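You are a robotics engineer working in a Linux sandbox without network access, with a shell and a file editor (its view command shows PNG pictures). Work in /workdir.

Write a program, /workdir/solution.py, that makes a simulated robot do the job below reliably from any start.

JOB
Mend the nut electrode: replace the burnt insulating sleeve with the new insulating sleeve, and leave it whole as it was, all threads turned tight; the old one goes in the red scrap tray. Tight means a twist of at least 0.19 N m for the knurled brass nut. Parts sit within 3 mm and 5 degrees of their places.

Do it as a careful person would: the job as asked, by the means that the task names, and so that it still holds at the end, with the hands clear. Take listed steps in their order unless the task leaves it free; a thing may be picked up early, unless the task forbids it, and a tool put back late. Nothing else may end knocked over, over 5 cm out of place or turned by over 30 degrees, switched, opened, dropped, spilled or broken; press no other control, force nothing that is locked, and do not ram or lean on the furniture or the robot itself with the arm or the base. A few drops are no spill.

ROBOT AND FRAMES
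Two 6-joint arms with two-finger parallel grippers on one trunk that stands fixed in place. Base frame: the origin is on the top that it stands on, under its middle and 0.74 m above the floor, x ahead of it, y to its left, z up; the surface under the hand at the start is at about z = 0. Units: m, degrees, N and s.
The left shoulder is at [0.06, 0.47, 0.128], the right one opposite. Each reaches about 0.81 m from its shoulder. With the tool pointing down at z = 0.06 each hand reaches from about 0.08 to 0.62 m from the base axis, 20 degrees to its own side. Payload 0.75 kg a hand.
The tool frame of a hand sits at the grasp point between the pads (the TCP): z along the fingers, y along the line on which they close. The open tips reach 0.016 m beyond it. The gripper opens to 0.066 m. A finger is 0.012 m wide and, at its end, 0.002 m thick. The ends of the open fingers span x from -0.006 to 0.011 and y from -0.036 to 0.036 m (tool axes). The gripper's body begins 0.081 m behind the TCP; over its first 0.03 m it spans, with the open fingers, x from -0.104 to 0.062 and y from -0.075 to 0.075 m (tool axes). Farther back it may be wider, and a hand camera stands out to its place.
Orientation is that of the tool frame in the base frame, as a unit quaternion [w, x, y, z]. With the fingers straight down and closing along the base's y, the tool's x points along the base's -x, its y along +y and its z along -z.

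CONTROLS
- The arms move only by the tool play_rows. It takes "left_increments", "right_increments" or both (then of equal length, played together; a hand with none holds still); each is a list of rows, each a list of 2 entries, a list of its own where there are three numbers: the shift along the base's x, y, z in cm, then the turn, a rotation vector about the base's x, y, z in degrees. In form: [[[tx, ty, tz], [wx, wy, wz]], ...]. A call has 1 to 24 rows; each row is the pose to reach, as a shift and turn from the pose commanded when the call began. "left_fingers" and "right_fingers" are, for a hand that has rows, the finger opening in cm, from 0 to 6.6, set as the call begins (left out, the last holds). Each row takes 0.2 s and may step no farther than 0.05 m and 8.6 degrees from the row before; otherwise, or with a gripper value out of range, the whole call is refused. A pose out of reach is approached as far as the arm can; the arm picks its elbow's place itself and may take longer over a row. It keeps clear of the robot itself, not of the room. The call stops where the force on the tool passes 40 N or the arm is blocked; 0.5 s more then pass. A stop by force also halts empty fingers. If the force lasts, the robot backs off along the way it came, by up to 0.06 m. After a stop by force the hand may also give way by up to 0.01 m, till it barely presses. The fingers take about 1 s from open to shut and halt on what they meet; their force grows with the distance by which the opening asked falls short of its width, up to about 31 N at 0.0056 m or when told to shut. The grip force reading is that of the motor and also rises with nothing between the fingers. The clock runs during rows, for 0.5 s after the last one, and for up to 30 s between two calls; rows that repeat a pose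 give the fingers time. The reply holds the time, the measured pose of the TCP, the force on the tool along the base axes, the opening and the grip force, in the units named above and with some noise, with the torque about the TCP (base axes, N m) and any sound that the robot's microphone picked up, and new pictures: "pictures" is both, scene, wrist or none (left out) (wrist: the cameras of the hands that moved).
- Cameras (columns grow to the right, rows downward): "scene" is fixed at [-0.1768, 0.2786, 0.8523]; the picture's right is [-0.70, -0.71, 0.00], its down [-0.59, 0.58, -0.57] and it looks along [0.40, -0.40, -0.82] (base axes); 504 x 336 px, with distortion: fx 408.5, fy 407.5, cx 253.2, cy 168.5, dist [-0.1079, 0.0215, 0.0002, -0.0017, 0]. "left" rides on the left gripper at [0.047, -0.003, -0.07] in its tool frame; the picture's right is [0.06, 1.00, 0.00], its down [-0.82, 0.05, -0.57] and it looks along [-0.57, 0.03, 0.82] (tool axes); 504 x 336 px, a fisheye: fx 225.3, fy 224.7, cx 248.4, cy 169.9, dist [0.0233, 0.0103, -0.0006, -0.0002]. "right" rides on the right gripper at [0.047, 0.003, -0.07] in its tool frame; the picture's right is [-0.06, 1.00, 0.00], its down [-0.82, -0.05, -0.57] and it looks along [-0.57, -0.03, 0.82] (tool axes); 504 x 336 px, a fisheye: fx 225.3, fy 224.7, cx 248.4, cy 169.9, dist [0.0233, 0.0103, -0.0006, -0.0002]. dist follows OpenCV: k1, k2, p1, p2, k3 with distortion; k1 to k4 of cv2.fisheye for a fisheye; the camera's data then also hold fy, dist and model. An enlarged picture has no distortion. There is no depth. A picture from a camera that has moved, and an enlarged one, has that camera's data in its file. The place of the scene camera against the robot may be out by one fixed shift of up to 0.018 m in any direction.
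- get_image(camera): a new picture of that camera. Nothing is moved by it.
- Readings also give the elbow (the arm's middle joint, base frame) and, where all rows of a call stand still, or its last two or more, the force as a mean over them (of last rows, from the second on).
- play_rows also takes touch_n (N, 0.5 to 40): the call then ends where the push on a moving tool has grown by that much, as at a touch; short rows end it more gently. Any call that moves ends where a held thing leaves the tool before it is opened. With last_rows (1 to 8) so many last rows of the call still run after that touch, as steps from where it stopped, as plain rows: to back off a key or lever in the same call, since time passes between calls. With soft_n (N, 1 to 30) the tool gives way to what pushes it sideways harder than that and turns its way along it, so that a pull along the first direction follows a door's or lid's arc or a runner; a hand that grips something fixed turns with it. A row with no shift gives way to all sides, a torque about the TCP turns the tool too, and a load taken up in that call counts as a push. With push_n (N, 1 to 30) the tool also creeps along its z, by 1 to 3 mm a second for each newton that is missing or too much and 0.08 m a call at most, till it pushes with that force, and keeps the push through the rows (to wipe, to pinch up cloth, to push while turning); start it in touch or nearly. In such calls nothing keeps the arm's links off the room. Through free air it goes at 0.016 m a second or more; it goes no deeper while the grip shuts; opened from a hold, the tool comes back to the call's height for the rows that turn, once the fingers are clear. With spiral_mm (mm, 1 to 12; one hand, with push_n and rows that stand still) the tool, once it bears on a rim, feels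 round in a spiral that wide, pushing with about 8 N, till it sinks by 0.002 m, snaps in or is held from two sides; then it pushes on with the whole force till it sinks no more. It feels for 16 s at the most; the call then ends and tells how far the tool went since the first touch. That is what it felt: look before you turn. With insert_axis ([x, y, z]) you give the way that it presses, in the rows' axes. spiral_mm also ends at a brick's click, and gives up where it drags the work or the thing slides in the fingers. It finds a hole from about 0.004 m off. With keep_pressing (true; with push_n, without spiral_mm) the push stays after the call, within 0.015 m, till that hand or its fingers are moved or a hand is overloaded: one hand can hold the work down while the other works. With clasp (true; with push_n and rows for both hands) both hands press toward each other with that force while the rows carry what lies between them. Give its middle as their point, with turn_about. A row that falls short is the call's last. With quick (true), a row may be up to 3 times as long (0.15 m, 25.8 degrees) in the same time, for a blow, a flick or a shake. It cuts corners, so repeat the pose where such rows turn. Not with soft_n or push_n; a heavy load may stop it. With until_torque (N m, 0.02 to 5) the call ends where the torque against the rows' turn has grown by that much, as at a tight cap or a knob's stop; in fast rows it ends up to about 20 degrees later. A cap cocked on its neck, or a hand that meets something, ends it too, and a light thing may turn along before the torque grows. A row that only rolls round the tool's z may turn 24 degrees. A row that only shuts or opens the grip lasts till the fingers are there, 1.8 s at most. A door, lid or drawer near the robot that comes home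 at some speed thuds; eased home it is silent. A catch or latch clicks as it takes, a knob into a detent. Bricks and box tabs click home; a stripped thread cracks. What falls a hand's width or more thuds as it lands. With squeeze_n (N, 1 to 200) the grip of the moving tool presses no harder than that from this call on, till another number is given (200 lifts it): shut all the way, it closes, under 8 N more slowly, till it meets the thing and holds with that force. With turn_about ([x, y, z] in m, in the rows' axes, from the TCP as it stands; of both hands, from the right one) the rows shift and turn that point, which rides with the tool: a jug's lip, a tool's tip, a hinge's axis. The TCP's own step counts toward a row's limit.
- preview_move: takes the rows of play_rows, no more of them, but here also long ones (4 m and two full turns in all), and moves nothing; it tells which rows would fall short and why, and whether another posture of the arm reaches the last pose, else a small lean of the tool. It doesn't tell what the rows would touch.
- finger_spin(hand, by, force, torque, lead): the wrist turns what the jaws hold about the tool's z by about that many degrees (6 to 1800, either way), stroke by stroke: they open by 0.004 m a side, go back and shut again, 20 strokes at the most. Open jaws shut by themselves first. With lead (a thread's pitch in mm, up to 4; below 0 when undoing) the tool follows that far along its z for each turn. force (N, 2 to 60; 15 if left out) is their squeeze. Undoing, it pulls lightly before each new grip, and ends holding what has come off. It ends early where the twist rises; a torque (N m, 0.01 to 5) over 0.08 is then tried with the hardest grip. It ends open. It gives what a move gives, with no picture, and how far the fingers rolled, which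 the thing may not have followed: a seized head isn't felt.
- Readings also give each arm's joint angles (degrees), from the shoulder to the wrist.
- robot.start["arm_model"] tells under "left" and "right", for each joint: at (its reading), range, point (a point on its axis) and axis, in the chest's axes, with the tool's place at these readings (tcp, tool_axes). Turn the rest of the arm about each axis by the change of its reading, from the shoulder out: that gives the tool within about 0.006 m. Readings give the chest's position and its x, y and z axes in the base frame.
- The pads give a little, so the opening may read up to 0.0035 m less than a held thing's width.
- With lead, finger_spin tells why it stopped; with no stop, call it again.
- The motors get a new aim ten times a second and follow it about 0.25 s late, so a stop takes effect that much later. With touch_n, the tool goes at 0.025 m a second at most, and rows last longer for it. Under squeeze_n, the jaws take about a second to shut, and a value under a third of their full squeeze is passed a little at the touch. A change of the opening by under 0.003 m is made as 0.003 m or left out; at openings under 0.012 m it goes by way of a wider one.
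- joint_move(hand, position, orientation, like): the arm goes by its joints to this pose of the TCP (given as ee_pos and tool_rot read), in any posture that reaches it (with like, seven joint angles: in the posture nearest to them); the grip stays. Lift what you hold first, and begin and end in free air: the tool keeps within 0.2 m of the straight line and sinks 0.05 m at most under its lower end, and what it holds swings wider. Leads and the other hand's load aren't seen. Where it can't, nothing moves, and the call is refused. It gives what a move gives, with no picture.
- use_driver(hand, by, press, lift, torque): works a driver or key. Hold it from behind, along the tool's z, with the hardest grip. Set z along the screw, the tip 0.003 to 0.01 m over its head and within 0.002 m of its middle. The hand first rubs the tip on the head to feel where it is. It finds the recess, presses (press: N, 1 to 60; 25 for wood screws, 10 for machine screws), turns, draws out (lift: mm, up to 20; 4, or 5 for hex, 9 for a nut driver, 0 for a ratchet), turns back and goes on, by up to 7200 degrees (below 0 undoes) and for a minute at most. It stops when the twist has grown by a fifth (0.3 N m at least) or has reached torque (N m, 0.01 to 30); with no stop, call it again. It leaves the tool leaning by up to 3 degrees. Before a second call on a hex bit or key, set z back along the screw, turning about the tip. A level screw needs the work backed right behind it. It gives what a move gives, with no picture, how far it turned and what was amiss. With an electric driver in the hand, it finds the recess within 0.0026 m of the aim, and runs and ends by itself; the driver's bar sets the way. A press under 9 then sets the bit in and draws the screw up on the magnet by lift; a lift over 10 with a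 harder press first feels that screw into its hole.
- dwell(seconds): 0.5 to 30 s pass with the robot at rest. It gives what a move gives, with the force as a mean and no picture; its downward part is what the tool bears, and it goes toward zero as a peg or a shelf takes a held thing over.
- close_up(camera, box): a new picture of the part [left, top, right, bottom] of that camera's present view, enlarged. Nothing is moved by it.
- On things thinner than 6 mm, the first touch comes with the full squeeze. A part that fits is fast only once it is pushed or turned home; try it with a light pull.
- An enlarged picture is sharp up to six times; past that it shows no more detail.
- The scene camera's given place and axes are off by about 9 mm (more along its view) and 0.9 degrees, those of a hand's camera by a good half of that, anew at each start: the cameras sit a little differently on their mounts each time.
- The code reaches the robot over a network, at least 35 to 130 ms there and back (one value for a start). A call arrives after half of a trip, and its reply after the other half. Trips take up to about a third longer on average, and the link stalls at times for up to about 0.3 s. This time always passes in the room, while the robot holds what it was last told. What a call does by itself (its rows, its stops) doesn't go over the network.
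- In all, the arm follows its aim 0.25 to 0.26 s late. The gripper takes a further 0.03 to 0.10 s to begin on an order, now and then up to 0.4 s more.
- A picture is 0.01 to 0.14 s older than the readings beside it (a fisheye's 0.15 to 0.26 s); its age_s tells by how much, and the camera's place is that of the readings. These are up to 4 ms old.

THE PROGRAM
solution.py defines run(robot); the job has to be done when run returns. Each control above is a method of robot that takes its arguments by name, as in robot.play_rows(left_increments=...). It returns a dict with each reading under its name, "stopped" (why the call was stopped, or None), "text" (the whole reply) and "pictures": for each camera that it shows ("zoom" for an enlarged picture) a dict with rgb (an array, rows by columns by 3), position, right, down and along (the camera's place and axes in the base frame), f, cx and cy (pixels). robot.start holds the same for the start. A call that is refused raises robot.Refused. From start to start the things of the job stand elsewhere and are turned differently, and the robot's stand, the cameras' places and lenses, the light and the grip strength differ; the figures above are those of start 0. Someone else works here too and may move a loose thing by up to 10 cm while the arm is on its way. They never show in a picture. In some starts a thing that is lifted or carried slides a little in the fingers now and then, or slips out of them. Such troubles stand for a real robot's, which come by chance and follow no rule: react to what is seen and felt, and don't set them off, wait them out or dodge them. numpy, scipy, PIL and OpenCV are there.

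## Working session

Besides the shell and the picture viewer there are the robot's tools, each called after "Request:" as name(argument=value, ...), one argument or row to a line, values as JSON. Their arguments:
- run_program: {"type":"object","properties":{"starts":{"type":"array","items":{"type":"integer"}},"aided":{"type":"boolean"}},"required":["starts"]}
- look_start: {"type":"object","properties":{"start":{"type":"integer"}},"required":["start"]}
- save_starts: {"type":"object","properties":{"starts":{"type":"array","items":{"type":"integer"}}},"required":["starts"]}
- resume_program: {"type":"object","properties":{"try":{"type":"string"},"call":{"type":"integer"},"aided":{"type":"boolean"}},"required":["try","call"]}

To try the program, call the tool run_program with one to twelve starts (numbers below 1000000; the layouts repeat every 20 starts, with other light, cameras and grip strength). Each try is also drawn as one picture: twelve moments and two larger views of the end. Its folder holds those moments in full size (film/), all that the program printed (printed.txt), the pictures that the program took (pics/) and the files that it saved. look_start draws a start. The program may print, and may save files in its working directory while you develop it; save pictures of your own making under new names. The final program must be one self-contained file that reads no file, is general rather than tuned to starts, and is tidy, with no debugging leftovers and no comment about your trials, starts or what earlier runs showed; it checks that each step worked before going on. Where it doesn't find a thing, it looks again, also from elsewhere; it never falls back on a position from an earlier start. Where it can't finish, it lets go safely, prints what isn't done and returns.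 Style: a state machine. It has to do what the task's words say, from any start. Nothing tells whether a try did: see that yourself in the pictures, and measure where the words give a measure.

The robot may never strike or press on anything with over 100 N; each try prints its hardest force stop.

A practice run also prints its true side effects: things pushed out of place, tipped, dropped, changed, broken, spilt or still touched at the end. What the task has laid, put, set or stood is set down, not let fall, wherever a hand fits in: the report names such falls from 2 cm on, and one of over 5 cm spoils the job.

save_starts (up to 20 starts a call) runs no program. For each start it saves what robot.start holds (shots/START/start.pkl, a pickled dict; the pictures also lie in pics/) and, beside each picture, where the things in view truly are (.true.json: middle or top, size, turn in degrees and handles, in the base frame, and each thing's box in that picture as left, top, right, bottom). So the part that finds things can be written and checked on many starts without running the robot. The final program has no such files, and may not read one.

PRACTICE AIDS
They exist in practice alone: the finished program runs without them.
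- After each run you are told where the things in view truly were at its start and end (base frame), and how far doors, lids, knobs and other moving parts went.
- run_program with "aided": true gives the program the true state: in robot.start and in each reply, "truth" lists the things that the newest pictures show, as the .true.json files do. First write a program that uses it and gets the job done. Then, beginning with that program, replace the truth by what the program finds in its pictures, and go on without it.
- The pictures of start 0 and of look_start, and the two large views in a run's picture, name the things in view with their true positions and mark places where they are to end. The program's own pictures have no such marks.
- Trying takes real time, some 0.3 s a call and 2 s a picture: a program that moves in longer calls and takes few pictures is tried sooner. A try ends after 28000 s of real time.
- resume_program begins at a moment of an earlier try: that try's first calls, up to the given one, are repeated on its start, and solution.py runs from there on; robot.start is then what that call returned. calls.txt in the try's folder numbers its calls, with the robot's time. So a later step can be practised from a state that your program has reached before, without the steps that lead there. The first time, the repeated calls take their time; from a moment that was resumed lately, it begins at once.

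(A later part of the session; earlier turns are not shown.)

```bash
cd /workdir && cat src/70_job.py; cat dev/x_drop.py dev/logger.py dev/res.py
```

```text
# ---------------------------------------------------------------- the job

STROKE = 320 * DEG
TIGHT_TWIST = 0.27
FARTHEST = 0.57
ASKEW = 22 * DEG
TRIES = 8


class Job:
    """The state machine. Each state is a method that returns the next state, or None at the end."""

    def __init__(self, robot):
        self.robot, self.bench = robot, Bench()
        self.hands = [Hand(robot, side, self.bench) for side in SIDES]
        self.asleep, self.uncalibrated = list(self.hands), list(self.hands)
        self.hand, self.part = self.hands[0], None
        self.tight, self.inspected = True, False

    def run(self):
        state, tries = self.choose, Counter()
        while state:
            tries[state, self.part] += state != self.choose
            if tries[state, self.part] > TRIES:
                state = self.finish
            try:
                state = state()
            except (Trouble, self.robot.Refused) as trouble:
                print(f"{state.__name__}: {trouble}")
                if isinstance(trouble, Missing):
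                    self.bench.forget(trouble.thing)
                state = self.report if state == self.finish else self.recover

    def choose(self):
        """Pick the next step from what is where."""
        bench = self.bench
        if self.uncalibrated:
            return self.wake if self.asleep else self.calibrate
        if self.missing():
            return self.search
        if self.hand.load:
            self.part = self.hand.load
            return self.destination()
        if bench.old in bench.stack:
            self.part = bench.stack[-1]
            return self.unscrew if self.part is bench.nut else self.take_off
        if bench.nut in bench.stack and not self.tight:
            self.part = bench.nut
            return self.tighten
        self.part = self.wanted_next() if bench.scrapped() else bench.old
        if self.part:
            return self.pick_up
        return self.finish if self.inspected else self.inspect

    def destination(self):
        """The state that puts the load where it belongs now, as far as the hand can."""
        bench, hand = self.bench, self.hand
        if hand.load is bench.old and hand.reach(bench.tray.pose[:3, 3]) < FARTHEST:
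            return self.scrap
        if hand.load is self.wanted_next() and abs(hand.askew) < ASKEW:
            return self.fit
        if hand.load is bench.pin and hand.reach(bench.holder.pose[:3, 3]) < FARTHEST:
            return self.park if hand.quarter_turns else self.holster
        return self.park

    def missing(self):
        return [thing for thing in self.bench.things
                if self.bench.pose_of(thing) is None and thing is not self.hand.load]

    def wanted_next(self):
        """The part that belongs on the electrode next, once the burnt sleeve is out."""
        stack, mended = self.bench.stack, self.bench.mended
        return mended[len(stack)] if stack == mended[:len(stack)] != mended else None

    def use(self, hand):
        """Make this the working hand, with the other one out of the way."""
        if hand is not self.hand:
            self.hand.retire()
            self.hand = hand
            hand.move(hand.lookout(*LOOKOUTS[0]))
        return hand

    def hand_for(self, *places):
        """The hand with least far to stretch for these places; the working one if there is little in it."""
        stretches = [hand.reach(places).max() - 0.015 * (hand is self.hand) for hand in self.hands]
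        return self.use(self.hands[np.argmin(stretches)])

    # ---- states: finding out what is where

    def wake(self):
        """Draw a hand back out of the other's way."""
        hand = self.hand = self.asleep[0]
        hand.anchor()
        hand.move(hand.nearest_lookout)
        hand.move(hand.lookout(*LOOKOUTS[-1]))
        self.asleep.remove(hand)
        return self.choose

    def calibrate(self):
        """Find the electrode with one hand, calibrate that hand on it, and survey its side of the table."""
        hand, bench = self.use(self.uncalibrated[0]), self.bench
        for lookout in LOOKOUTS:
            hand.move(hand.lookout(*lookout))
            hand.grip(0.04)
            if hand.measure_fingers():
                break
        else:
            raise Trouble(f"the {hand.side} fingers don't show")
        for lookout in LOOKOUTS:
            hand.move(hand.lookout(*lookout), fingers=WIDEST)
            if hand.find_base():
                break
        else:
            raise Trouble("the electrode is nowhere to be seen")
        outward = hand.outward(bench.axis())
        above = bench.axis(bench.top() + 0.05) - level(outward) * max(hand.reach(bench.axis()) - 0.52, 0)
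        for twist in (-55 * DEG, 55 * DEG):
            hand.move(pointing_down(above, outward + twist))
            hand.recalibrate(roughly=True)
        for lookout in LOOKOUTS[:3]:
            hand.move(hand.lookout(*lookout))
            hand.look_round()
        self.uncalibrated.remove(hand)
        return self.choose

    def search(self):
        """Look for what is missing: on the electrode, and then from more and more places."""
        for part in filter(self.bench.goes_on_top, self.missing()):
            if not self.hand.load and self.on_electrode(part):
                return self.choose
        hands = sorted(self.hands, key=lambda hand: hand is not self.hand)
        for hand in hands[:1] if self.hand.load else hands:
            self.use(hand).travel(hand.nearest_lookout, **({} if hand.load else {"fingers": WIDEST}))
            for lookout in [hand.nearest_lookout] + [hand.lookout(*lookout) for lookout in LOOKOUTS]:
                hand.move(lookout)
                hand.look_round()
                if not self.missing():
                    return self.choose
        raise Trouble("can't find the " + " and the ".join(thing.name for thing in self.missing()))

    def on_electrode(self, part):
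        """See whether a missing part has come to rest on the electrode, and note how."""
        bench, hand = self.bench, self.hand_for(self.bench.axis())
        over = pointing_down(bench.axis(), hand.outward(bench.axis()))
        hand.travel(tips_at(over, bench.top() + part.height + 0.014), fingers=WIDEST)
        hand.recalibrate()
        seen = part.pose = hand.find_on_electrode(part)
        if seen is not None and lean(seen) < 3 * DEG and flat_distance(seen[:3, 3], bench.axis()) < 2.5 * MM:
            if part.seat - 3 * MM < seen[2, 3] < bench.rest(part)[2] + 2.5 * MM:
                bench.put_on(part)
        return seen is not None

    def inspect(self):
        """Look the tray and the burnt sleeve up afresh, so that the end is judged by what is there."""
        self.hand_for(self.bench.tray.pose[:3, 3])
        self.bench.forget(self.bench.tray)
        self.bench.forget(self.bench.old)
        self.inspected = True
        return self.choose

    # ---- states: taking apart

    def take_off(self):
        """Take hold of the top part on the electrode."""
        bench, part = self.bench, self.part
        holder = {bench.pin: bench.holder, bench.old: bench.tray}.get(part)
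        goal = holder.pose[:3, 3] if holder else bench.axis()
        hand = self.hand_for(bench.axis(), goal)
        hand.shut_on(part, hand.reach_for(part, goal))
        return self.lift_clear

    def lift_clear(self):
        """Draw the held part straight up off the electrode."""
        bench, hand, part = self.bench, self.hand, self.part
        bench.forget(part)
        if part is not bench.old:
            hand.measure_load()
        guides = [below.seat + below.height for below in bench.stack if below is not bench.pin]
        if part is bench.head:
            guides.append(bench.top() - 0.008)
        hand.draw_out(bench.axis(), max([BODY_TOP] + guides) + 2 * MM)
        hand.move(hand.placing(bench.axis(bench.top() + MARGIN), heading(hand.tool)))
        return self.choose

    def unscrew(self):
        """Turn the nut stroke by stroke till it lifts off its thread."""
        bench, nut = self.bench, self.bench.nut
        hand = self.hand_for(bench.axis())
        height, self.tight = self.nut_height(), False
        for _ in range(8):
            self.grip_nut(-STROKE / 2, height)
            hand.roll(20 * DEG)
            hand.roll(STROKE - 20 * DEG)
            height = min(height + THREAD_PITCH * STROKE / (2 * np.pi), nut.seat + THREAD_LENGTH)
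            if height > nut.seat + 0.6 * THREAD_LENGTH and hand.slide_to(bench.axis(hand.foot[2] + 7 * MM)):
                return self.lift_clear
            hand.let_go()
        raise Trouble("the nut doesn't come off")

    def nut_height(self):
        """Bring the open fingers over the nut, and see how high on its thread it stands."""
        bench, hand, nut = self.bench, self.hand, self.bench.nut
        hand.travel(pointing_down(bench.axis(0.115), hand.outward(bench.axis())), fingers=0.06)
        hand.recalibrate()
        seen = hand.measure(nut, frame(bench.axis(nut.seat + THREAD_LENGTH / 2)), 2 * MM, depth=3 * MM)
        if seen is None:
            raise Missing(nut)
        return np.clip(seen[2, 3], nut.seat, nut.seat + THREAD_LENGTH)

    def grip_nut(self, roll, height):
        """Grip the nut at this height on its thread, with the wrist at this angle."""
        bench, hand = self.bench, self.hand
        hand.roll(roll - hand.rolled)
        goal = pointing_down(bench.axis(height + bench.nut.pinch + PADS[2]), heading(hand.tool))
        if hand.tool[2, 3] > goal[2, 3] + 6 * MM:
            hand.glide(goal, TIPS)
        hand.settle(goal, TIPS)
        hand.shut_on(bench.nut, frame(bench.axis(height)))

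    # ---- states: putting aside

    def park(self):
        """Put the load on a free spot of the table."""
        hand = self.hand
        spot = self.bench.free_spot(hand, 0.06 * (abs(hand.askew) > ASKEW))
        hand.hover(spot, OVER_ALL)
        hand.measure_load()
        hand.glance()
        hand.hover(spot, MARGIN)
        hand.set_down(spot)
        return self.leave(0.0)

    def leave(self, floor):
        """Let go of the load, and see that it stays where it was put."""
        hand, part = self.hand, self.part
        part.pose = straightened(hand.tool @ hand.hold, floor)
        hand.let_go()
        hand.back_off(part.span(part.pose)[1])
        hand.locate(part, 5 * MM)
        return self.choose

    def holster(self):
        """Stand the pin in its holder."""
        hand, holder = self.hand, self.bench.holder
        hand.hover(carry(holder.pose, UP * HOLDER_FLOOR), OVER_ALL)
        hand.glance()
        for _ in range(3):
            hand.hover(carry(holder.pose, UP * HOLDER_FLOOR), holder.height + MARGIN)
            hand.measure_load()
            if flat_distance(hand.foot, hand.locate(holder, 20 * MM)[:3, 3]) < 5 * MM:
                break
        hand.press_home(carry(holder.pose, UP * HOLDER_FLOOR))
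        return self.leave(HOLDER_FLOOR)

    def scrap(self):
        """Put the burnt sleeve in the tray."""
        hand, tray = self.hand, self.bench.tray
        middle = carry(tray.pose, UP * TRAY_INSIDE[2])
        spot = middle + level(hand.outward(middle)) * np.clip(0.3 - hand.reach(middle), 0, 0.03)
        hand.hover(spot, tray.height + MARGIN)
        hand.measure_load()
        around = spot + drum(0.02, 0, tray.height - spot[2])
        around = around[hand.in_sight(around)]
        over_tray = hand.scan().shows("red", around).sum() >= max(0.8 * len(around), 5)
        if not (over_tray and hand.lower_to(spot, 6 * MM)):
            raise Missing(tray)
        self.part.pose = straightened(hand.tool @ hand.hold, spot[2])
        hand.let_go()
        hand.back_off(self.part.height + spot[2])
        return self.choose

    # ---- states: putting together

    def pick_up(self):
        """Take a part from where it stands or lies."""
        bench, part = self.bench, self.part
        goal = bench.tray.pose[:3, 3] if part is bench.old else bench.rest(part)
        places = [part.pose[:3, 3], goal]
        direct = upright(part.pose) and any(hand.reach(places).max() < FARTHEST for hand in self.hands)
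        hand = self.hand_for(*places) if direct else self.hand_for(places[0])
        pose = hand.reach_for(part, goal)
        hand.shut_on(part, pose)
        if flat_distance(pose[:3, 3], bench.axis()) < 0.02:
            return self.lift_clear
        bench.forget(part)
        if part is bench.pin and upright(pose):
            hand.draw_out(pose[:3, 3], bench.holder.height + 2 * MM)
        hand.rise(MARGIN)
        return self.choose

    def fit(self):
        """Put the load in its place on the electrode."""
        bench, hand, part = self.bench, self.hand, self.part
        hand.hover(bench.rest(part), bench.top() + MARGIN)
        hand.recalibrate()
        hand.measure_load()
        hand.press_home(bench.rest(part))
        bench.put_on(part)
        hand.let_go()
        hand.back_off(bench.rest(part)[2] + part.height)
        seen = hand.measure(part, frame(bench.rest(part)), 2 * MM, 1.5 * DEG)
        if seen is None or np.linalg.norm(seen[:3, 3] - bench.rest(part)) > 3 * MM:
            raise Missing(part)
        return self.choose

    def tighten(self):
        """Run the nut down in steps shorter than the rise of the twist at its seat, and turn it tight."""
        bench, nut = self.bench, self.bench.nut
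        hand = self.hand_for(bench.axis())
        height, free, tight = self.nut_height(), [0.1] * 3, False
        for _ in range(8):
            self.grip_nut(STROKE / 2, height)
            hand.step(hand.tool, TIPS, -2 * MM)
            rises = [0.0]
            while not tight and hand.rolled > -STROKE / 2 and self.off_axis() < 5 * MM:
                running = len(rises) > 4 and rises[-1] < 0.09
                hand.roll(-(18 if running else 3) * DEG)
                rises.append(hand.twist - np.median(free))
                if running:
                    free.append(hand.twist)
                tight = len(rises) > 2 and max(np.mean(rises[-3:]), rises[-1] / 1.6) > TIGHT_TWIST
            height = max(height - THREAD_PITCH * (STROKE / 2 - hand.rolled) / (2 * np.pi), nut.seat)
            hand.let_go()
            if tight:
                break
        hand.rise(0.035)
        hand.roll(-hand.rolled)
        self.tight = tight and self.nut_height() < nut.seat + 2.5 * MM
        if not self.tight:
            raise Trouble("the nut isn't tight on its seat")
        return self.choose

    def off_axis(self):
        return flat_distance(carry(self.hand.tool, TIPS), self.bench.axis())

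    # ---- states: trouble, and the end

    def recover(self):
        """After trouble, let go of anything that isn't carried, and take the hand up into free air."""
        bench, hand = self.bench, self.hand
        clear = bench.top() + MARGIN if self.off_axis() < 0.05 else OVER_ALL
        carried = hand.load and hand.load not in bench.stack and hand.holds(hand.load)
        if carried and hand.foot[2] < clear:
            carried = hand.glide(shifted(hand.tool, UP * (clear - hand.foot[2])), PADS, force=12.0)
        if not carried:
            hand.let_go()
            hand.back_off(max(clear, hand.tool[2, 3] - 0.03))
        if hand.adrift:
            hand.travel(hand.nearest_lookout)
            hand.anchor()
        return self.choose

    def finish(self):
        """Put down whatever is still held, and take the hand away."""
        if self.hand.load:
            self.part = self.hand.load
            self.park()
        self.hand.retire()
        return self.report

    def report(self):
        bench = self.bench
        undone = [f"the {part.name} isn't fitted" for part in bench.mended if part not in bench.stack]
        undone += ["the burnt sleeve isn't seen in the tray"] * (not bench.scrapped())
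        undone += ["the nut isn't tight"] * (not self.tight)
        print("Not done: " + "; ".join(undone) if undone else "The electrode is mended.")


def run(robot):
    Job(robot).run()

DROP=dict(load=None,count=0,left=3,rng=None,P=0.35,done=set())
_play=Arm.play
def _dropping(self,aims,fingers=None,**o):
    D=DROP
    if D['rng'] is None: D['rng']=np.random.default_rng(int(self.robot.start['pictures']['scene']['rgb'].sum())+globals().get('SEED',0))
    rng=D['rng']
    if not self.load: D['load']=None
    elif DEV.get('state') not in ('unscrew','tighten','recover','search','finish') and fingers is None:
        if D['load'] is not self.load:
            D.update(load=self.load,count=0,at=rng.choice([1,2,2,3,3]) if rng.random()<D['P'] and D['left'] and self.load.name not in D['done'] else -1)
        if len(aims)>2 and np.abs(aims[-1]-self.aim)[:5].max()>1.5*DEG:
            D['count']+=1
            if D['count']==D['at']:
                D['left']-=1; D['done'].add(self.load.name); k=int(rng.integers(0,len(aims)-2))
                if k: _play(self,aims[:k],None,**o)
                say('DROP',self.load.name,'from',(self.foot*1000).round(),'E',(self.bench.axis()*1000).round())
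                _play(self,aims[k:k+3],min(self.opening+0.008,0.066),**o)
                _play(self,[self.aim]*3,0.0)
                self.aim,self.adrift=self.joints,True
                raise Trouble('dropped '+self.load.name)
    _play(self,aims,fingers,**o)
Arm.play=_dropping

import pickle, time, traceback, sys, copy
np.set_printoptions(precision=2, suppress=True, linewidth=170)
LOG=[]; SNAP={}; DEV={'note':{}}
TRUE={'burnt sleeve':'burnt insulating sleeve','new sleeve':'new insulating sleeve','guide pin':'black guide pin','copper head':'copper head','brass nut':'knurled brass nut','spatter ring':'white spatter ring','pin holder':'pin holder','scrap tray':'red scrap tray'}
def mmdeg(v): return np.r_[v[:3]*1000,v[3:]/DEG]
def extra(r): return [l for l in r['text'].split('\n') if l and not any(l.startswith(a) for a in ('time','left_','right_','chest','left joints','right joints','stops so','hardest'))]
class Logged:
    def __init__(s,robot):
        s._r=robot; s.start=robot.start; s.Refused=robot.Refused; s.truth={}; s.job=None; s.base=0; s.time=0
        LOG.append(('start',{},robot.start,{})); s.see(robot.start)
    def see(s,r):
        for t in r.get('truth',[]): s.truth[t['name']]=t
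        s.time=r.get('time',s.time)
    def __getattr__(s,name):
        f=getattr(s._r,name)
        def g(**k):
            j=s.job; pre={a.side:dict(camera=a.camera,tool=a.tool,mount=a.mount,joints=a.joints,aim=a.aim,opening=a.opening,load=a.load and a.load.name,hold=a.hold,tint=a.tint) for a in j.hands}
            r=f(**k); s.see(r)
            if extra(r) and name=='play_rows': say('   !',extra(r))
            LOG.append((name,copy.deepcopy(k),r,dict(pre,note=dict(DEV['note']),E=j.bench.calibration.electrode,state=DEV.get('state'),placed={t.name:p for t,p in j.bench.placed()})))
            return r
        return g
TRACE=open('trace.txt','w'); _print=print
def print(*a,**k): _print(*a,**k); _print(*a,file=TRACE,flush=True)
def say(*a): _print('%4d'%(len(LOG)-1+DEV['robot'].base),*a,file=TRACE,flush=True)
def truth(thing):
    t=DEV['robot'].truth.get(TRUE[thing.name]); return '' if not t else 'T %s z%s tilt %s yaw %s'%(t['centre'][:2],t.get('foot_top_z',[0])[0],t.get('tilt'),t.get('yaw'))
def wrap(cls,name,before=None,after=None):
    f=getattr(cls,name)
    def g(self,*a,**k):
        c=before(self,*a,**k) if before else None
        r=f(self,*a,**k)
        if after: after(self,r,c,*a,**k)
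        return r
    g.__name__=name; setattr(cls,name,g)
_best=best_of
def best_of(fits):
    f=_best(fits); DEV['fit']=f; return f
def _note(**k): DEV['note']=k
def _seen(h,r,c,t,gs,*a,**k):
    p=h.camera@DEV['fit'].pose; g=min(gs,key=lambda g:np.linalg.norm(g[:3,3]-p[:3,3])+0.03*np.linalg.norm(g[:3,2]-p[:3,2])) if len(gs)!=3 else gs[1]
    say('   see' if r is not None else '   NOT see',t.name,'held' if h.load is t else '','%.2f'%DEV['fit'].support,'n%d'%len(gs) if len(gs)!=3 else '',(p[:3,3]-g[:3,3])*1000,'lean %.1f'%(lean(p)/DEG),'at',p[:3,3]*1000,truth(t))
wrap(Eye,'match',lambda h,t,g,*a,**k:_note(look=t.name,guess=g[len(g)//2],guesses=g),_seen)
wrap(Eye,'measure_base',lambda h,*a,**k:(_note(look='base'),inverse(h.camera)@h.calibration.electrode)[1],lambda h,r,c,*a,**k:say('   plate',h.side,'%.2f'%DEV['fit'].support,mmdeg(step_between(c,DEV['fit'].pose)),'E',h.bench.axis()[:2]*1000))
wrap(Eye,'measure_fingers',lambda h:_note(look='fingers'),lambda h,r,c:say('   fingers',h.side,'%.2f'%DEV['fit'].support))
wrap(Eye,'find',None,lambda h,r,c,t,s:r is not None and say('   found',t.name,r[:3,3]*1000,'was',t.pose is not None and t.pose[:2,3]*1000,truth(t)))
wrap(Hand,'shut_on',None,lambda h,r,c,t,*a,**k:say('   shut',t.name,'%.1f'%(h.opening*1000),'hold',h.hold[:3,3]*1000,'askew %.0f'%(h.askew/DEG),'j',(h.joints/DEG).round()))
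wrap(Hand,'best_pose',None,lambda h,r,c,f,o,but=None:say('   heading %.0f twist %.0f tilt %.0f'%(heading(r)/DEG,((heading(r)-h.outward(r[:3,3]))/DEG+180)%360-180,180-lean(r)/DEG),'gap %.0f room gap %.0f'%(h.gaps(r,o,h.bench.posts(but))[:-3].min()*1000,h.gaps(r,o,h.bench.posts(but))[-2]*1000),'at',(r[:3,3]*1000).round()))
wrap(Arm,'glide',lambda h,*a,**k:len(LOG),lambda h,r,c,g,p,*a,**k:say('   glide',r,len(LOG)-c,'miss',(carry(h.tool,p)-carry(g,p))*1000,'push',h.push))
wrap(Arm,'wiggle',lambda h,r:h.tool[2,3],lambda h,r,c,rad:say('   WIGGLE %.1f sank %.1f'%(rad/DEG,(c-h.tool[2,3])*1000),'push',h.push))
wrap(Arm,'roll',None,lambda h,r,c,a,**k:h.load and (abs(a)<10*DEG or abs(a)>19*DEG or h.twist>0.2) and say('   roll %.0f twist %.2f'%(a/DEG,h.twist),truth(h.load)))
def snapshot(j):
    r=j.robot; j.robot=None
    for h in j.hands: h.robot=None
    d=dict(bench=j.bench.__dict__,job=j.__dict__)
    import io
    class P(pickle.Pickler):
        def reducer_override(s,o):
            if type(o).__module__==Job.__module__ and type(o).__name__ in globals() and not isinstance(o,type) and not callable(o): return (dict,({'__class__':type(o).__name__},),None,None,iter(o.__dict__.items()))
            return NotImplemented
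    b=io.BytesIO(); P(b).dump(j); j.robot=r
    for h in j.hands: h.robot=r
    return b.getvalue()
def restore(data):
    memo={}
    def build(o):
        if id(o) in memo: return memo[id(o)]
        if isinstance(o,dict) and '__class__' in o:
            x=memo[id(o)]=object.__new__(globals()[o['__class__']]); x.__dict__.update({k:build(v) for k,v in o.items() if k!='__class__'}); return x
        if isinstance(o,list): x=memo[id(o)]=[]; x+=map(build,o); return x
        return o
    src=pickle.loads(data); return build(src)
STATES=[n for n,f in vars(Job).items() if callable(f) and f.__code__.co_argcount==1 and n not in ('run','missing','wanted_next','__init__','hand_for','off_axis','nut_height','destination')]
def _enter(n):
    def before(j):
        DEV['state']=n
        if n=='choose':
            SNAP[len(LOG)-1+j.robot.base]=snapshot(j)
        else: say('==',n,j.part and j.part.name,'t=%.0f'%j.robot.time)
    return before
for _n in STATES: wrap(Job,_n,_enter(_n))
def run(robot):
    robot=DEV['robot']=Logged(robot); t0=time.time()
    try:
        if 'RESUME' in globals():
            import base64,zlib
            j=restore(zlib.decompress(base64.b64decode(RESUME[1]))); robot.base=RESUME[0]; j.robot=robot
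            for h in j.hands: h.robot=robot
        else: j=Job(robot)
        robot.job=j
        if 'experiment' in globals(): experiment(j)
        else: j.run()
    except Exception: print(traceback.format_exc()[-700:])
    pickle.dump(LOG,open('log.pkl','wb')); pickle.dump(SNAP,open('snap.pkl','wb')); print('real time',round(time.time()-t0))
import pickle,sys,base64,zlib
S=pickle.load(open(f'/workdir/runs/{sys.argv[1]}/snap.pkl','rb'))
if len(sys.argv)<3: print(sorted(S)); sys.exit()
c=int(sys.argv[2]); open('/tmp/res.py','w').write('RESUME=(%d,%r)\n'%(c,base64.b64encode(zlib.compress(S[c])).decode()))
```

```bash
cd /workdir && cat dev/after.sh dev/tr.sh dev/v4.py dev/obs.py dev/common.py; ls runs | tail -30; ls runs/025_start160
```

```text
#!/bin/sh
# after.sh RUN N [k]: N lines after the k-th DROP
awk -v n=$2 -v k=${3:-1} '/DROP/{c++} c>=k&&n>0&&!/plate|scrap tray|roll/{print; n--}' /workdir/runs/$1/trace.txt | sed 's/; the commanded.*//; s/  */ /g' | cut -c1-150
#!/bin/sh
# tr.sh RUN FROM TO
awk -v a=$2 -v b=$3 '($1+0>=a && $1+0<=b) || ($1+0==0 && on){print} {if($1+0>0) on=($1+0>=a && $1+0<=b)}' /workdir/runs/$1/trace.txt | sed 's/; the commanded.*//; s/  */ /g' | cut -c1-170
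exec(open('/workdir/dev/obs.py').read())
ims=[]
for a in sys.argv[1:]:
    run,i=a.split(':'); L=load(run); n,k,r,pre=L[int(i)]
    if 'camera' not in k: continue
    p=r['pictures'].get('zoom') or r['pictures'][k['camera']]
    im=np.ascontiguousarray(p['rgb'][:,:,::-1]); im=cv2.resize(im,None,fx=380/max(im.shape[:2]),fy=380/max(im.shape[:2]),interpolation=cv2.INTER_AREA); cv2.putText(im,a,(3,14),0,0.5,(0,255,0)); ims.append(im)
grid(ims,4)
exec(open('/workdir/dev/common.py').read())
TRUE={'burnt sleeve':'burnt insulating sleeve','new sleeve':'new insulating sleeve','guide pin':'black guide pin','copper head':'copper head','brass nut':'knurled brass nut','spatter ring':'white spatter ring','pin holder':'pin holder','scrap tray':'red scrap tray'}
B=Bench(); TH={t.name:t for t in B.things}
def looks(runs,name):
    for run in runs:
        L=load(run); T={}
        for i,(n,k,r,pre) in enumerate(L):
            for t in r.get('truth',[]): T[t['name']]=t
            if n=='close_up' and pre['note'].get('look')==name:
                s=k['camera']; h=pre[s]; back=inverse(h['camera']); tool=inverse(h['mount'])
                others=[(TH[m].shapes,back@p) for m,p in pre['placed'].items() if m not in(name,'scrap tray')]+[(finger_shapes(h['opening']),tool),(BASE,back@pre['E'])]
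                if h['load'] not in (None,name): others.append((TH[h['load']].shapes,tool@h['hold']))
                yield dict(run=run,i=i,view=View(r['pictures']['zoom']),guess0=pre['note']['guess'],guesses=pre['note'].get('guesses'),back=back,others=others,held=h['load']==name,truth=T.get(TRUE[name]),state=pre['state'],h=h,E=pre['E'])
def runs(pat): return sorted(p.split('/')[-1] for p in glob.glob('/workdir/runs/'+pat) )
import glob,pickle,sys
for _f in sorted(glob.glob('/workdir/src/*.py')): exec(compile(open(_f).read(),_f,'exec'))
np.set_printoptions(precision=3, suppress=True, linewidth=170)
def draw(view,items,scale=2,others=()):
    im=cv2.resize(view.rgb[:,:,::-1],None,fx=scale,fy=scale,interpolation=cv2.INTER_CUBIC)
    for i,(shapes,pose) in enumerate(items):
        _,px,n,_=visible_edges(view,shapes,pose,[x for j,x in enumerate(items) if j!=i]+list(others),gap=4)
        for p in (px+0.5)*scale-0.5: cv2.circle(im,(int(p[0]*16),int(p[1]*16)),12,[(0,255,0),(255,0,255),(0,0,255),(255,255,0),(255,0,0)][i%5],-1,cv2.LINE_AA,4)
    return im
def grid(ims,cols,out='/tmp/a.png',size=None):
    if size: ims=[cv2.resize(i,None,fx=size/max(i.shape[:2]),fy=size/max(i.shape[:2]),interpolation=cv2.INTER_AREA) for i in ims]
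    H=max(i.shape[0] for i in ims); W=max(i.shape[1] for i in ims)
    ims=[cv2.copyMakeBorder(i,0,H-i.shape[0],0,W-i.shape[1],0) for i in ims]
    while len(ims)%cols: ims.append(ims[0]*0)
    cv2.imwrite(out,np.vstack([np.hstack(ims[i:i+cols]) for i in range(0,len(ims),cols)]))
def calibrate(build,P,free,obs,iters=(5,4,3,2.5,2,2),sig=1.0):
    """obs: list of dict(view, pose, trust, others, [key]); joint fit of shape parameters and poses"""
    P=dict(P); P0=dict(P)
    for reach in iters:
        n=len(free); H=np.eye(n)/sig**2; g=np.array([(P0[k]-P[k])/sig**2 for k in free]); keep=[]; rs=[]
        for o in obs:
            v=o['view']; b=(lambda Q:build(Q,o)); oth=o.get('others',[])
            pts,px,nr,seen=visible_edges(v,b(P),o['pose'],oth)
            off,st=edge_offsets(v,px,nr,reach)
            J=pixel_jacobian(v,pts,nr,o['pose'][:3,3])
            sp=max(5*np.linalg.norm(o['pose'][:3,3])/v.f[0],0.5*MM); eye=inverse(o['pose'])[:3,3]
            S=[]
            for k in free:
                for e in (1e-5,-1e-5):
                    Q=dict(P); Q[k]+=e
                    q=np.vstack([s.outline(eye,sp)[0] for s in b(Q)])
                    if len(q)==len(seen): break
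                S.append(((v.project(carry(o['pose'],q[seen]))-px)*nr).sum(1)/e)
            S=np.array(S).T
            w=st**2/(st**2+0.04**2)/(1+(off/(0.35*reach))**2)**2/(0.5*reach)**2
            A=J.T*w@J+o['trust']; B=J.T*w@S; a=J.T*w@off+o['trust']@step_between(o['pose'],o.setdefault('guess',o['pose']))
            Ai=np.linalg.inv(A); H+=S.T*w@S-B.T@Ai@B; g+=S.T*w@off-B.T@Ai@a; keep.append((Ai,B,a))
            rs.append(np.mean((np.abs(off)<1.2)&(st>0.015))); o['support']=rs[-1]
        d=np.linalg.solve(H,g)
        for k,x in zip(free,d): P[k]+=x
        for o,(Ai,B,a) in zip(obs,keep): o['pose']=nudged(o['pose'],Ai@(a-B@d))
        print('reach',reach,'support %.3f min %.3f'%(np.mean(rs),min(rs)))
    sd=np.sqrt(np.diag(np.linalg.inv(H)))
    print({k:(round(float(P[k]),2),round(float(s),2)) for k,s in zip(free,sd)})
    return P
def plot(series,title='',size=(400,300),line=False):
    im=np.full((size[1],size[0],3),255,np.uint8); A=np.vstack([np.c_[x,y] for x,y in series]); lo,hi=A.min(0),A.max(0); d=(hi-lo)*0.05+1e-9; lo=lo-d; hi=hi+d
    P=lambda x,y:(int(40+(x-lo[0])/(hi[0]-lo[0])*(size[0]-45)),int(size[1]-18-(y-lo[1])/(hi[1]-lo[1])*(size[1]-35)))
    for k in (0,1):
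        s=10**np.floor(np.log10((hi[k]-lo[k])/2)); s*=[1,2,5][int((hi[k]-lo[k])/s>7)+int((hi[k]-lo[k])/s>14)]
        for t in np.arange(np.ceil(lo[k]/s)*s,hi[k],s):
            a,b=(P(t,lo[1]),P(t,hi[1])) if k==0 else (P(lo[0],t),P(hi[0],t)); cv2.line(im,a,b,(215,215,215)); cv2.putText(im,'%g'%round(t,6),(a[0]-10,a[1]+13) if k==0 else (2,a[1]+4),0,0.38,(0,0,0))
    for i,(x,y) in enumerate(series):
        col=[(200,0,0),(0,0,220),(0,150,0),(0,150,200),(200,0,200),(100,100,100)][i%6]; pts=[P(a,b) for a,b in zip(x,y)]
        for p in pts: cv2.circle(im,p,2,col,-1)
        if line: cv2.polylines(im,[np.array(pts)],False,col)
    cv2.putText(im,title,(45,13),0,0.45,(0,0,0)); return im
def load(run): return pickle.load(open(f'/workdir/runs/{run}/log.pkl','rb'))
021_start133
021_start134
021_start137
022_start121
023_start130
023_start131
024_start140
024_start143
024_start145
024_start149
024_start152
024_start153
024_start154
024_start155
024_start156
024_start157
024_start158
024_start159
025_start160
025_start161
025_start162
025_start163
025_start164
025_start165
025_start166
025_start167
025_start168
025_start169
025_start170
025_start171
calls.txt
film
film.png
log.pkl
pics
printed.txt
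snap.pkl
solution.py
trace.txt
```

```bash
cd /workdir && for s in 160 162 163; do echo "#### $s"; grep -n "DROP" runs/025_start$s/trace.txt; done; dev/after.sh 025_start160 40 1 | cut -c1-190
```

```text
#### 160
83: 203 DROP copper head from [253.  19. 121.] E [252.  19.   0.]
118: 285 DROP guide pin from [275. 169.  70.] E [252.  19.   0.]
#### 162
31:  71 DROP spatter ring from [247.  17. 147.] E [247.  18.   0.]
114: 283 DROP guide pin from [251.  30. 108.] E [246.  18.   0.]
#### 163
132: 324 DROP new sleeve from [263.  53.  91.] E [246.  21.   0.]
 203 DROP copper head from [253. 19. 121.] E [252. 19. 0.]
lift_clear: dropped copper head
 205 == recover copper head t=274
 210 == search copper head t=280
 213 see copper head 0.70 n8 [-0.29 0.95 -0.05] lean 1.3 at [251.9 20.32 69.95] T [0.25, 0.02] z0.07 tilt 0 yaw -86.0
 213 == take_off copper head t=283
 213 heading -67 twist 0 tilt 0 gap 18 room gap 96 at [254. 16. 102.]
 216 see copper head 0.80 [-0.15 -0.02 0.08] lean 0.2 at [252. 19.39 70.08] T [0.25, 0.02] z0.07 tilt 0 yaw -86.0
 223 glide True 7 miss [ 0.27 0.01 -1.02] push 2.2
 224 shut copper head 25.8 hold [ 3.39 0. 31.3 ] askew 0 j [68. 30. 71. -3. 80. 1.]
 224 == lift_clear copper head t=294
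 225 see copper head held 0.90 [0.06 0.05 0.46] lean 0.2 at [251.86 19.36 70.46] T [0.25, 0.02] z0.07 tilt 0 yaw -86.0
 238 glide True 13 miss [ 0.8 -0.65 -0.71] push -3.0
 239 see copper head held 0.93 [ 0.02 -0.13 0.02] lean 0.3 at [252.98 18.63 119.21] T [0.251, 0.019] z0.119 tilt 0 yaw -86.0
 240 == park copper head t=309
 240 heading -81 twist 0 tilt 1 gap 29 room gap 185 at [141. -19. 31.]
 243 see copper head held 0.92 [ 0.03 -0.03 -0.03] lean 0.2 at [138.88 -12.25 70.3 ] T [0.136, -0.011] z0.07 tilt 0 yaw -99.0
 244 heading -81 twist 0 tilt 1 gap 29 room gap 185 at [141. -19. 31.]
 251 glide False 6 miss [-0.51 0.11 12.97] push 8.5
 255 see copper head 0.84 [0.44 0.54 0.5 ] lean 0.2 at [139.93 -14.34 0.5 ] T [0.137, -0.013] z0.0 tilt 0 yaw -99.0
 255 == take_off guide pin t=323
 255 heading -67 twist 0 tilt 0 gap 18 room gap 104 at [254. 16. 119.]
 260 see guide pin 0.97 [0.06 0.26 0.49] lean 0.2 at [252.18 19.69 68.49] T [0.25, 0.02] z0.068 tilt 0 yaw -88.0
 271 glide True 11 miss [-0.7 0.66 -2.56] push -1.0
 272 shut guide pin 7.1 hold [ 2.14 0. 47.66] askew 0 j [68. 29. 69. -3. 82. -0.]
 272 == lift_clear guide pin t=340
 273 see guide pin held 0.94 [0.47 0.04 0.48] lean 0.4 at [251.83 19.42 68.48] T [0.25, 0.02] z0.068 tilt 0 yaw -88.0
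 280 glide True 7 miss [ 0.19 1.25 -0.18] push -3.3
 281 see guide pin held 0.94 [-0.14 -0.05 0.25] lean 0.5 at [252.16 20.63 92.08] T [0.25, 0.021] z0.092 tilt 0 yaw -88.0
 282 == holster guide pin t=348
 282 heading -55 twist -0 tilt 0 gap -13 room gap 50 at [276. 165. 51.]
 285 heading -55 twist -0 tilt 0 gap -13 room gap 50 at [276. 165. 51.]
 285 DROP guide pin from [275. 169. 70.] E [252. 19. 0.]
holster: dropped guide pin
 287 == recover guide pin t=354
 287 ! ['stopped in row 2 (left hand): the held thing left the tool
recover: the left hand was stopped: stopped in row 2 (left hand): the held thing left the tool
 288 == recover guide pin t=355
 293 == search guide pin t=361
 296 NOT see guide pin 0.47 n4 [-2.51 5.91 -4.28] lean 1.5 at [249.7 25.3 63.72] T [0.274, 0.17] z0.021 tilt 0 yaw -65.0
```

```bash
cd /workdir && for s in 162 163 165 166; do echo "#### $s"; grep -n "DROP" runs/025_start$s/trace.txt; grep -E " see .* n[0-9]+ " runs/025_start$s/trace.txt | grep -v held | awk '$0 ~ /n(4|5|6|7|8|9|[0-9][0-9]+) /' | sed 's/  */ /g' | cut -c1-150 | tail -8; done; dev/tr.sh 025_start160 293 330
```

```text
#### 162
31:  71 DROP spatter ring from [247.  17. 147.] E [247.  18.   0.]
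114: 283 DROP guide pin from [251.  30. 108.] E [246.  18.   0.]
 520 NOT see guide pin 0.30 n25 [ 4.72 -3.47 0.82] lean 90.6 at [310.38 189.72 9.82] T [0.302, 0.165] z-0.002 tilt 90 yaw -24.0
 521 NOT see guide pin 0.30 n25 [ 0.99 -7.9 -0.04] lean 91.3 at [208.86 146.5 8.96] T [0.302, 0.165] z-0.002 tilt 90 yaw -24.0
 535 NOT see guide pin 0.38 n25 [-1.7 -5.85 0.76] lean 90.5 at [266.8 171.96 9.76] T [0.302, 0.165] z-0.002 tilt 90 yaw -24.0
 551 NOT see guide pin 0.26 n25 [-1.6 5.77 -0.3 ] lean 93.3 at [ 114.5 -281.68 8.7 ] T [0.302, 0.165] z-0.002 tilt 90 yaw -24.0
 555 NOT see guide pin 0.20 n25 [ 0.06 2.17 -0.38] lean 91.2 at [ 343.19 -570.89 8.62] T [0.302, 0.165] z-0.002 tilt 90 yaw -24.0
 559 NOT see guide pin 0.22 n25 [-1.55 -0.91 -0.28] lean 88.9 at [ 162.33 -452.66 8.72] T [0.302, 0.165] z-0.002 tilt 90 yaw -24.0
 560 NOT see guide pin 0.28 n25 [ 0.53 -1.64 0.15] lean 0.4 at [576.35 408.79 0.15] T [0.302, 0.165] z-0.002 tilt 90 yaw -24.0
 571 NOT see guide pin 0.20 n25 [-1.04 -5.23 -0.42] lean 90.5 at [ 417.78 -570.39 8.58] T [0.302, 0.165] z-0.002 tilt 90 yaw -24.0
#### 163
132: 324 DROP new sleeve from [263.  53.  91.] E [246.  21.   0.]
 350 NOT see new sleeve 0.46 n4 [-4.34 4.66 -3.12] lean 4.0 at [242.15 26.08 46.88] T [0.346, 0.05] z-0.001 tilt 131 yaw 2.0
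 351 see new sleeve 0.65 n64 [ 0.53 -6.98 -0.74] lean 17.9 at [247.01 14.45 49.26] T [0.346, 0.05] z-0.001 tilt 131 yaw 2.0
 364 NOT see new sleeve 0.53 n4 [-2.45 4.52 -2.42] lean 0.0 at [243.98 25.97 47.58] T [0.346, 0.05] z-0.001 tilt 131 yaw 2.0
 365 see new sleeve 0.60 n64 [ 5.31 -3.89 -0.94] lean 17.5 at [251.73 17.55 49.06] T [0.346, 0.05] z-0.001 tilt 131 yaw 2.0
 378 NOT see new sleeve 0.52 n4 [-2.47 4.4 -2.23] lean 0.4 at [243.94 25.85 47.77] T [0.346, 0.05] z-0.001 tilt 131 yaw 2.0
 379 see new sleeve 0.58 n64 [ 5.17 -4.13 -0.62] lean 17.9 at [251.59 17.32 49.38] T [0.346, 0.05] z-0.001 tilt 131 yaw 2.0
 392 NOT see new sleeve 0.55 n4 [-2.46 4.34 -2.68] lean 0.3 at [243.95 25.78 47.32] T [0.346, 0.05] z-0.001 tilt 131 yaw 2.0
 393 see new sleeve 0.60 n64 [ 0.18 -3.73 -7.62] lean 10.7 at [246.59 17.71 42.38] T [0.346, 0.05] z-0.001 tilt 131 yaw 2.0
#### 165
154: 400 DROP copper head from [202. 194.  36.] E [247.  19.   0.]
 421 NOT see copper head 0.26 n8 [-5.72 0.42 -4.95] lean 1.7 at [240.87 19.67 65.05] T [0.208, 0.195] z0.0 tilt 0 yaw -44.0
 422 see copper head 0.61 n128 [-3.28 6.04 3.56] lean 4.9 at [243.31 25.29 73.56] T [0.208, 0.195] z0.0 tilt 0 yaw -44.0
 432 NOT see copper head 0.53 n8 [-1.97 5.42 2.1 ] lean 3.8 at [244.65 24.65 72.1 ] T [0.208, 0.195] z0.0 tilt 0 yaw -44.0
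 433 NOT see copper head 0.53 n128 [-3.12 1.5 -0.59] lean 8.9 at [243.51 20.72 69.41] T [0.208, 0.195] z0.0 tilt 0 yaw -44.0
 439 see copper head 0.89 n26 [ 6.08 2.66 -0.58] lean 0.1 at [203.54 193.75 -0.58] T [0.208, 0.195] z0.0 tilt 0 yaw -44.0
 715 NOT see burnt sleeve 0.18 n25 [ 5.81 3.03 -0.06] lean 91.0 at [ 225.61 -218.27 8.94] T [0.214, -0.134] z0.004 tilt 0 yaw -94.0
 716 NOT see burnt sleeve 0.16 n25 [ 3.86 -9.99 -0.66] lean 90.4 at [215.24 -56.16 8.34] T [0.214, -0.134] z0.004 tilt 0 yaw -94.0
 717 see burnt sleeve 0.92 n25 [-1.98 -0.66 -1.89] lean 0.4 at [ 211.17 -135.37 2.11] T [0.214, -0.134] z0.004 tilt 0 yaw -94.0
#### 166
143: 377 DROP guide pin from [267.  71.  99.] E [249.  18.   0.]
 23 see new sleeve 0.81 n25 [ 1.24 -1.06 -2.89] lean 0.3 at [160.01 83.21 -2.89] T [0.153, 0.082] z0.0 tilt 0 yaw -97.0
 387 NOT see guide pin 0.44 n4 [-2.52 5.63 -4.38] lean 0.8 at [246.23 23.55 63.62] T [0.307, 0.064] z-0.009 tilt 114 yaw -116.0
 388 see guide pin 0.58 n64 [-1.66 2.57 0.87] lean 8.0 at [247.08 20.49 68.87] T [0.307, 0.064] z-0.009 tilt 114 yaw -116.0
 459 NOT see guide pin 0.38 n4 [-2.14 5.12 -4.04] lean 0.5 at [246.67 23.04 63.96] T [0.307, 0.064] z-0.009 tilt 114 yaw -116.0
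 460 see guide pin 0.62 n64 [-0.15 2.75 -1.16] lean 6.8 at [248.65 20.68 66.84] T [0.307, 0.064] z-0.009 tilt 114 yaw -116.0
 293 == search guide pin t=361
 295 plate left 0.96 [ 0.12 0.67 0.09 -0.03 0.03 -0.03] E [252.21 19.4 ]
 296 NOT see guide pin 0.47 n4 [-2.51 5.91 -4.28] lean 1.5 at [249.7 25.3 63.72] T [0.274, 0.17] z0.021 tilt 0 yaw -65.0
 297 NOT see guide pin 0.54 n64 [-2.11 -0.29 -3.39] lean 12.4 at [250.1 19.11 64.61] T [0.274, 0.17] z0.021 tilt 0 yaw -65.0
 300 found scrap tray [ 158.86 -275.13 0. ] was [ 157.66 -268.05] T [0.162, -0.273] z0.0 tilt 0 yaw -72.0
 301 NOT see guide pin 0.51 [ 7.62 0.35 -2.14] lean 0.3 at [282.12 167.24 1.86] T [0.274, 0.17] z0.021 tilt 0 yaw -65.0
 303 found scrap tray [ 163.44 -274.67 0. ] was [ 158.86 -275.13] T [0.162, -0.273] z0.0 tilt 0 yaw -72.0
 304 NOT see guide pin 0.56 [ 7.24 0.29 -2.18] lean 0.4 at [281.73 167.18 1.82] T [0.274, 0.17] z0.021 tilt 0 yaw -65.0
 307 see guide pin 0.61 [-4.33 -4.46 -1.71] lean 0.0 at [270.16 162.44 2.29] T [0.274, 0.17] z0.021 tilt 0 yaw -65.0
 307 found guide pin [274.49 166.9 4. ] was False T [0.274, 0.17] z0.021 tilt 0 yaw -65.0
 307 == take_off burnt sleeve t=379
 310 heading 69 twist 0 tilt 0 gap 6 room gap 105 at [253. 23. 91.]
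 312 plate right 0.96 [-1.27 -0.7 0.05 0.07 -0.76 -0.29] E [250.2 19.34]
 313 see burnt sleeve 0.80 [ 0.37 -0.5 0.73] lean 0.3 at [250.56 18.84 50.73] T [0.251, 0.02] z0.05 tilt 0 yaw -89.0
 320 glide True 7 miss [-0.8 -0.92 -0.39] push 1.2
 321 shut burnt sleeve 16.7 hold [ 2.59 0. 39.89] askew 0 j [69. 37. 61. 0. 81. -5.]
 321 == lift_clear burnt sleeve t=401
 328 glide True 7 miss [-0.12 0.19 0.07] push -0.2
 329 see burnt sleeve held 0.85 [ 0.41 -0.12 0.66] lean 0.7 at [250.48 19.42 74.73] T [0.251, 0.02] z0.074 tilt 1 yaw -90.0
 330 == scrap burnt sleeve t=409
 330 heading 62 twist 0 tilt 1 gap -26 room gap 119 at [ 179. -246. 43.]
```

```bash
cd /workdir && python3 dev/v4.py 025_start160:297 025_start160:307 025_start163:351 025_start165:422 025_start166:388 025_start162:520 025_start162:535 025_start160:213; dev/tr.sh 025_start162 283 345 | grep -v "scrap tray\|plate" | cut -c1-140
```

```text
 283 DROP guide pin from [251. 30. 108.] E [246. 18. 0.]
holster: dropped guide pin
 285 == recover guide pin t=366
 290 == search guide pin t=372
 293 NOT see guide pin 0.39 n4 [-1.74 4.04 0.41] lean 3.8 at [244.73 22.06 68.41] T [0.302, 0.165] z-0.002 tilt 90 yaw -24.0
 294 see guide pin 0.59 n64 [ 2.1 0.73 -4.08] lean 14.6 at [248.57 18.75 63.92] T [0.302, 0.165] z-0.002 tilt 90 yaw -24.0
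 294 == take_off burnt sleeve t=375
 297 heading 114 twist 45 tilt 0 gap 6 room gap 100 at [245. 21. 91.]
 301 see burnt sleeve 0.71 [0.2 0.08 0.03] lean 0.5 at [246.93 18.32 50.03] T [0.25, 0.021] z0.05 tilt 0 yaw -90.0
 307 glide True 6 miss [-0.06 -0.86 -0.21] push 1.5
 308 shut burnt sleeve 16.6 hold [ 2.49 0. 40.98] askew 0 j [ 68. 37. 61. 2. 82. -47.]
 308 == lift_clear burnt sleeve t=402
 314 glide True 6 miss [ 0.88 1.5 -0.01] push -3.2
 315 see burnt sleeve held 0.72 [-0.08 0.55 0.28] lean 0.4 at [247.53 20.29 74.26] T [0.251, 0.022] z0.074 tilt 0 yaw -90.0
 316 == scrap burnt sleeve t=410
 316 heading 80 twist -0 tilt 1 gap -26 room gap 136 at [ 104. -212. 45.]
 318 see burnt sleeve held 0.79 [ 0.08 0.15 -0.1 ] lean 0.1 at [ 103.5 -216.96 52.06] T [0.106, -0.215] z0.052 tilt 1 yaw -123.0
 332 glide False 13 miss [-0.63 0.83 11.79] push 14.8
 335 == pick_up new sleeve t=430
 338 heading -32 twist 60 tilt 0 gap 20 room gap 215 at [ 52. 115. 41.]
 341 NOT see guide pin 0.24 [-8.21 1.01 -0.15] lean 0.0 at [253.44 156.47 3.85] T [0.302, 0.165] z-0.002 tilt 90 yaw -24.0
 343 see new sleeve 0.89 [ 6.16 -0.27 0.3 ] lean 0.3 at [ 54.89 116.26 0.3 ] T [0.059, 0.12] z0.0 tilt 0 yaw 69.0
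 345 see new sleeve 0.87 [0.18 0.09 0.52] lean 0.2 at [ 55.07 116.35 0.52] T [0.059, 0.12] z0.0 tilt 0 yaw 69.0
```

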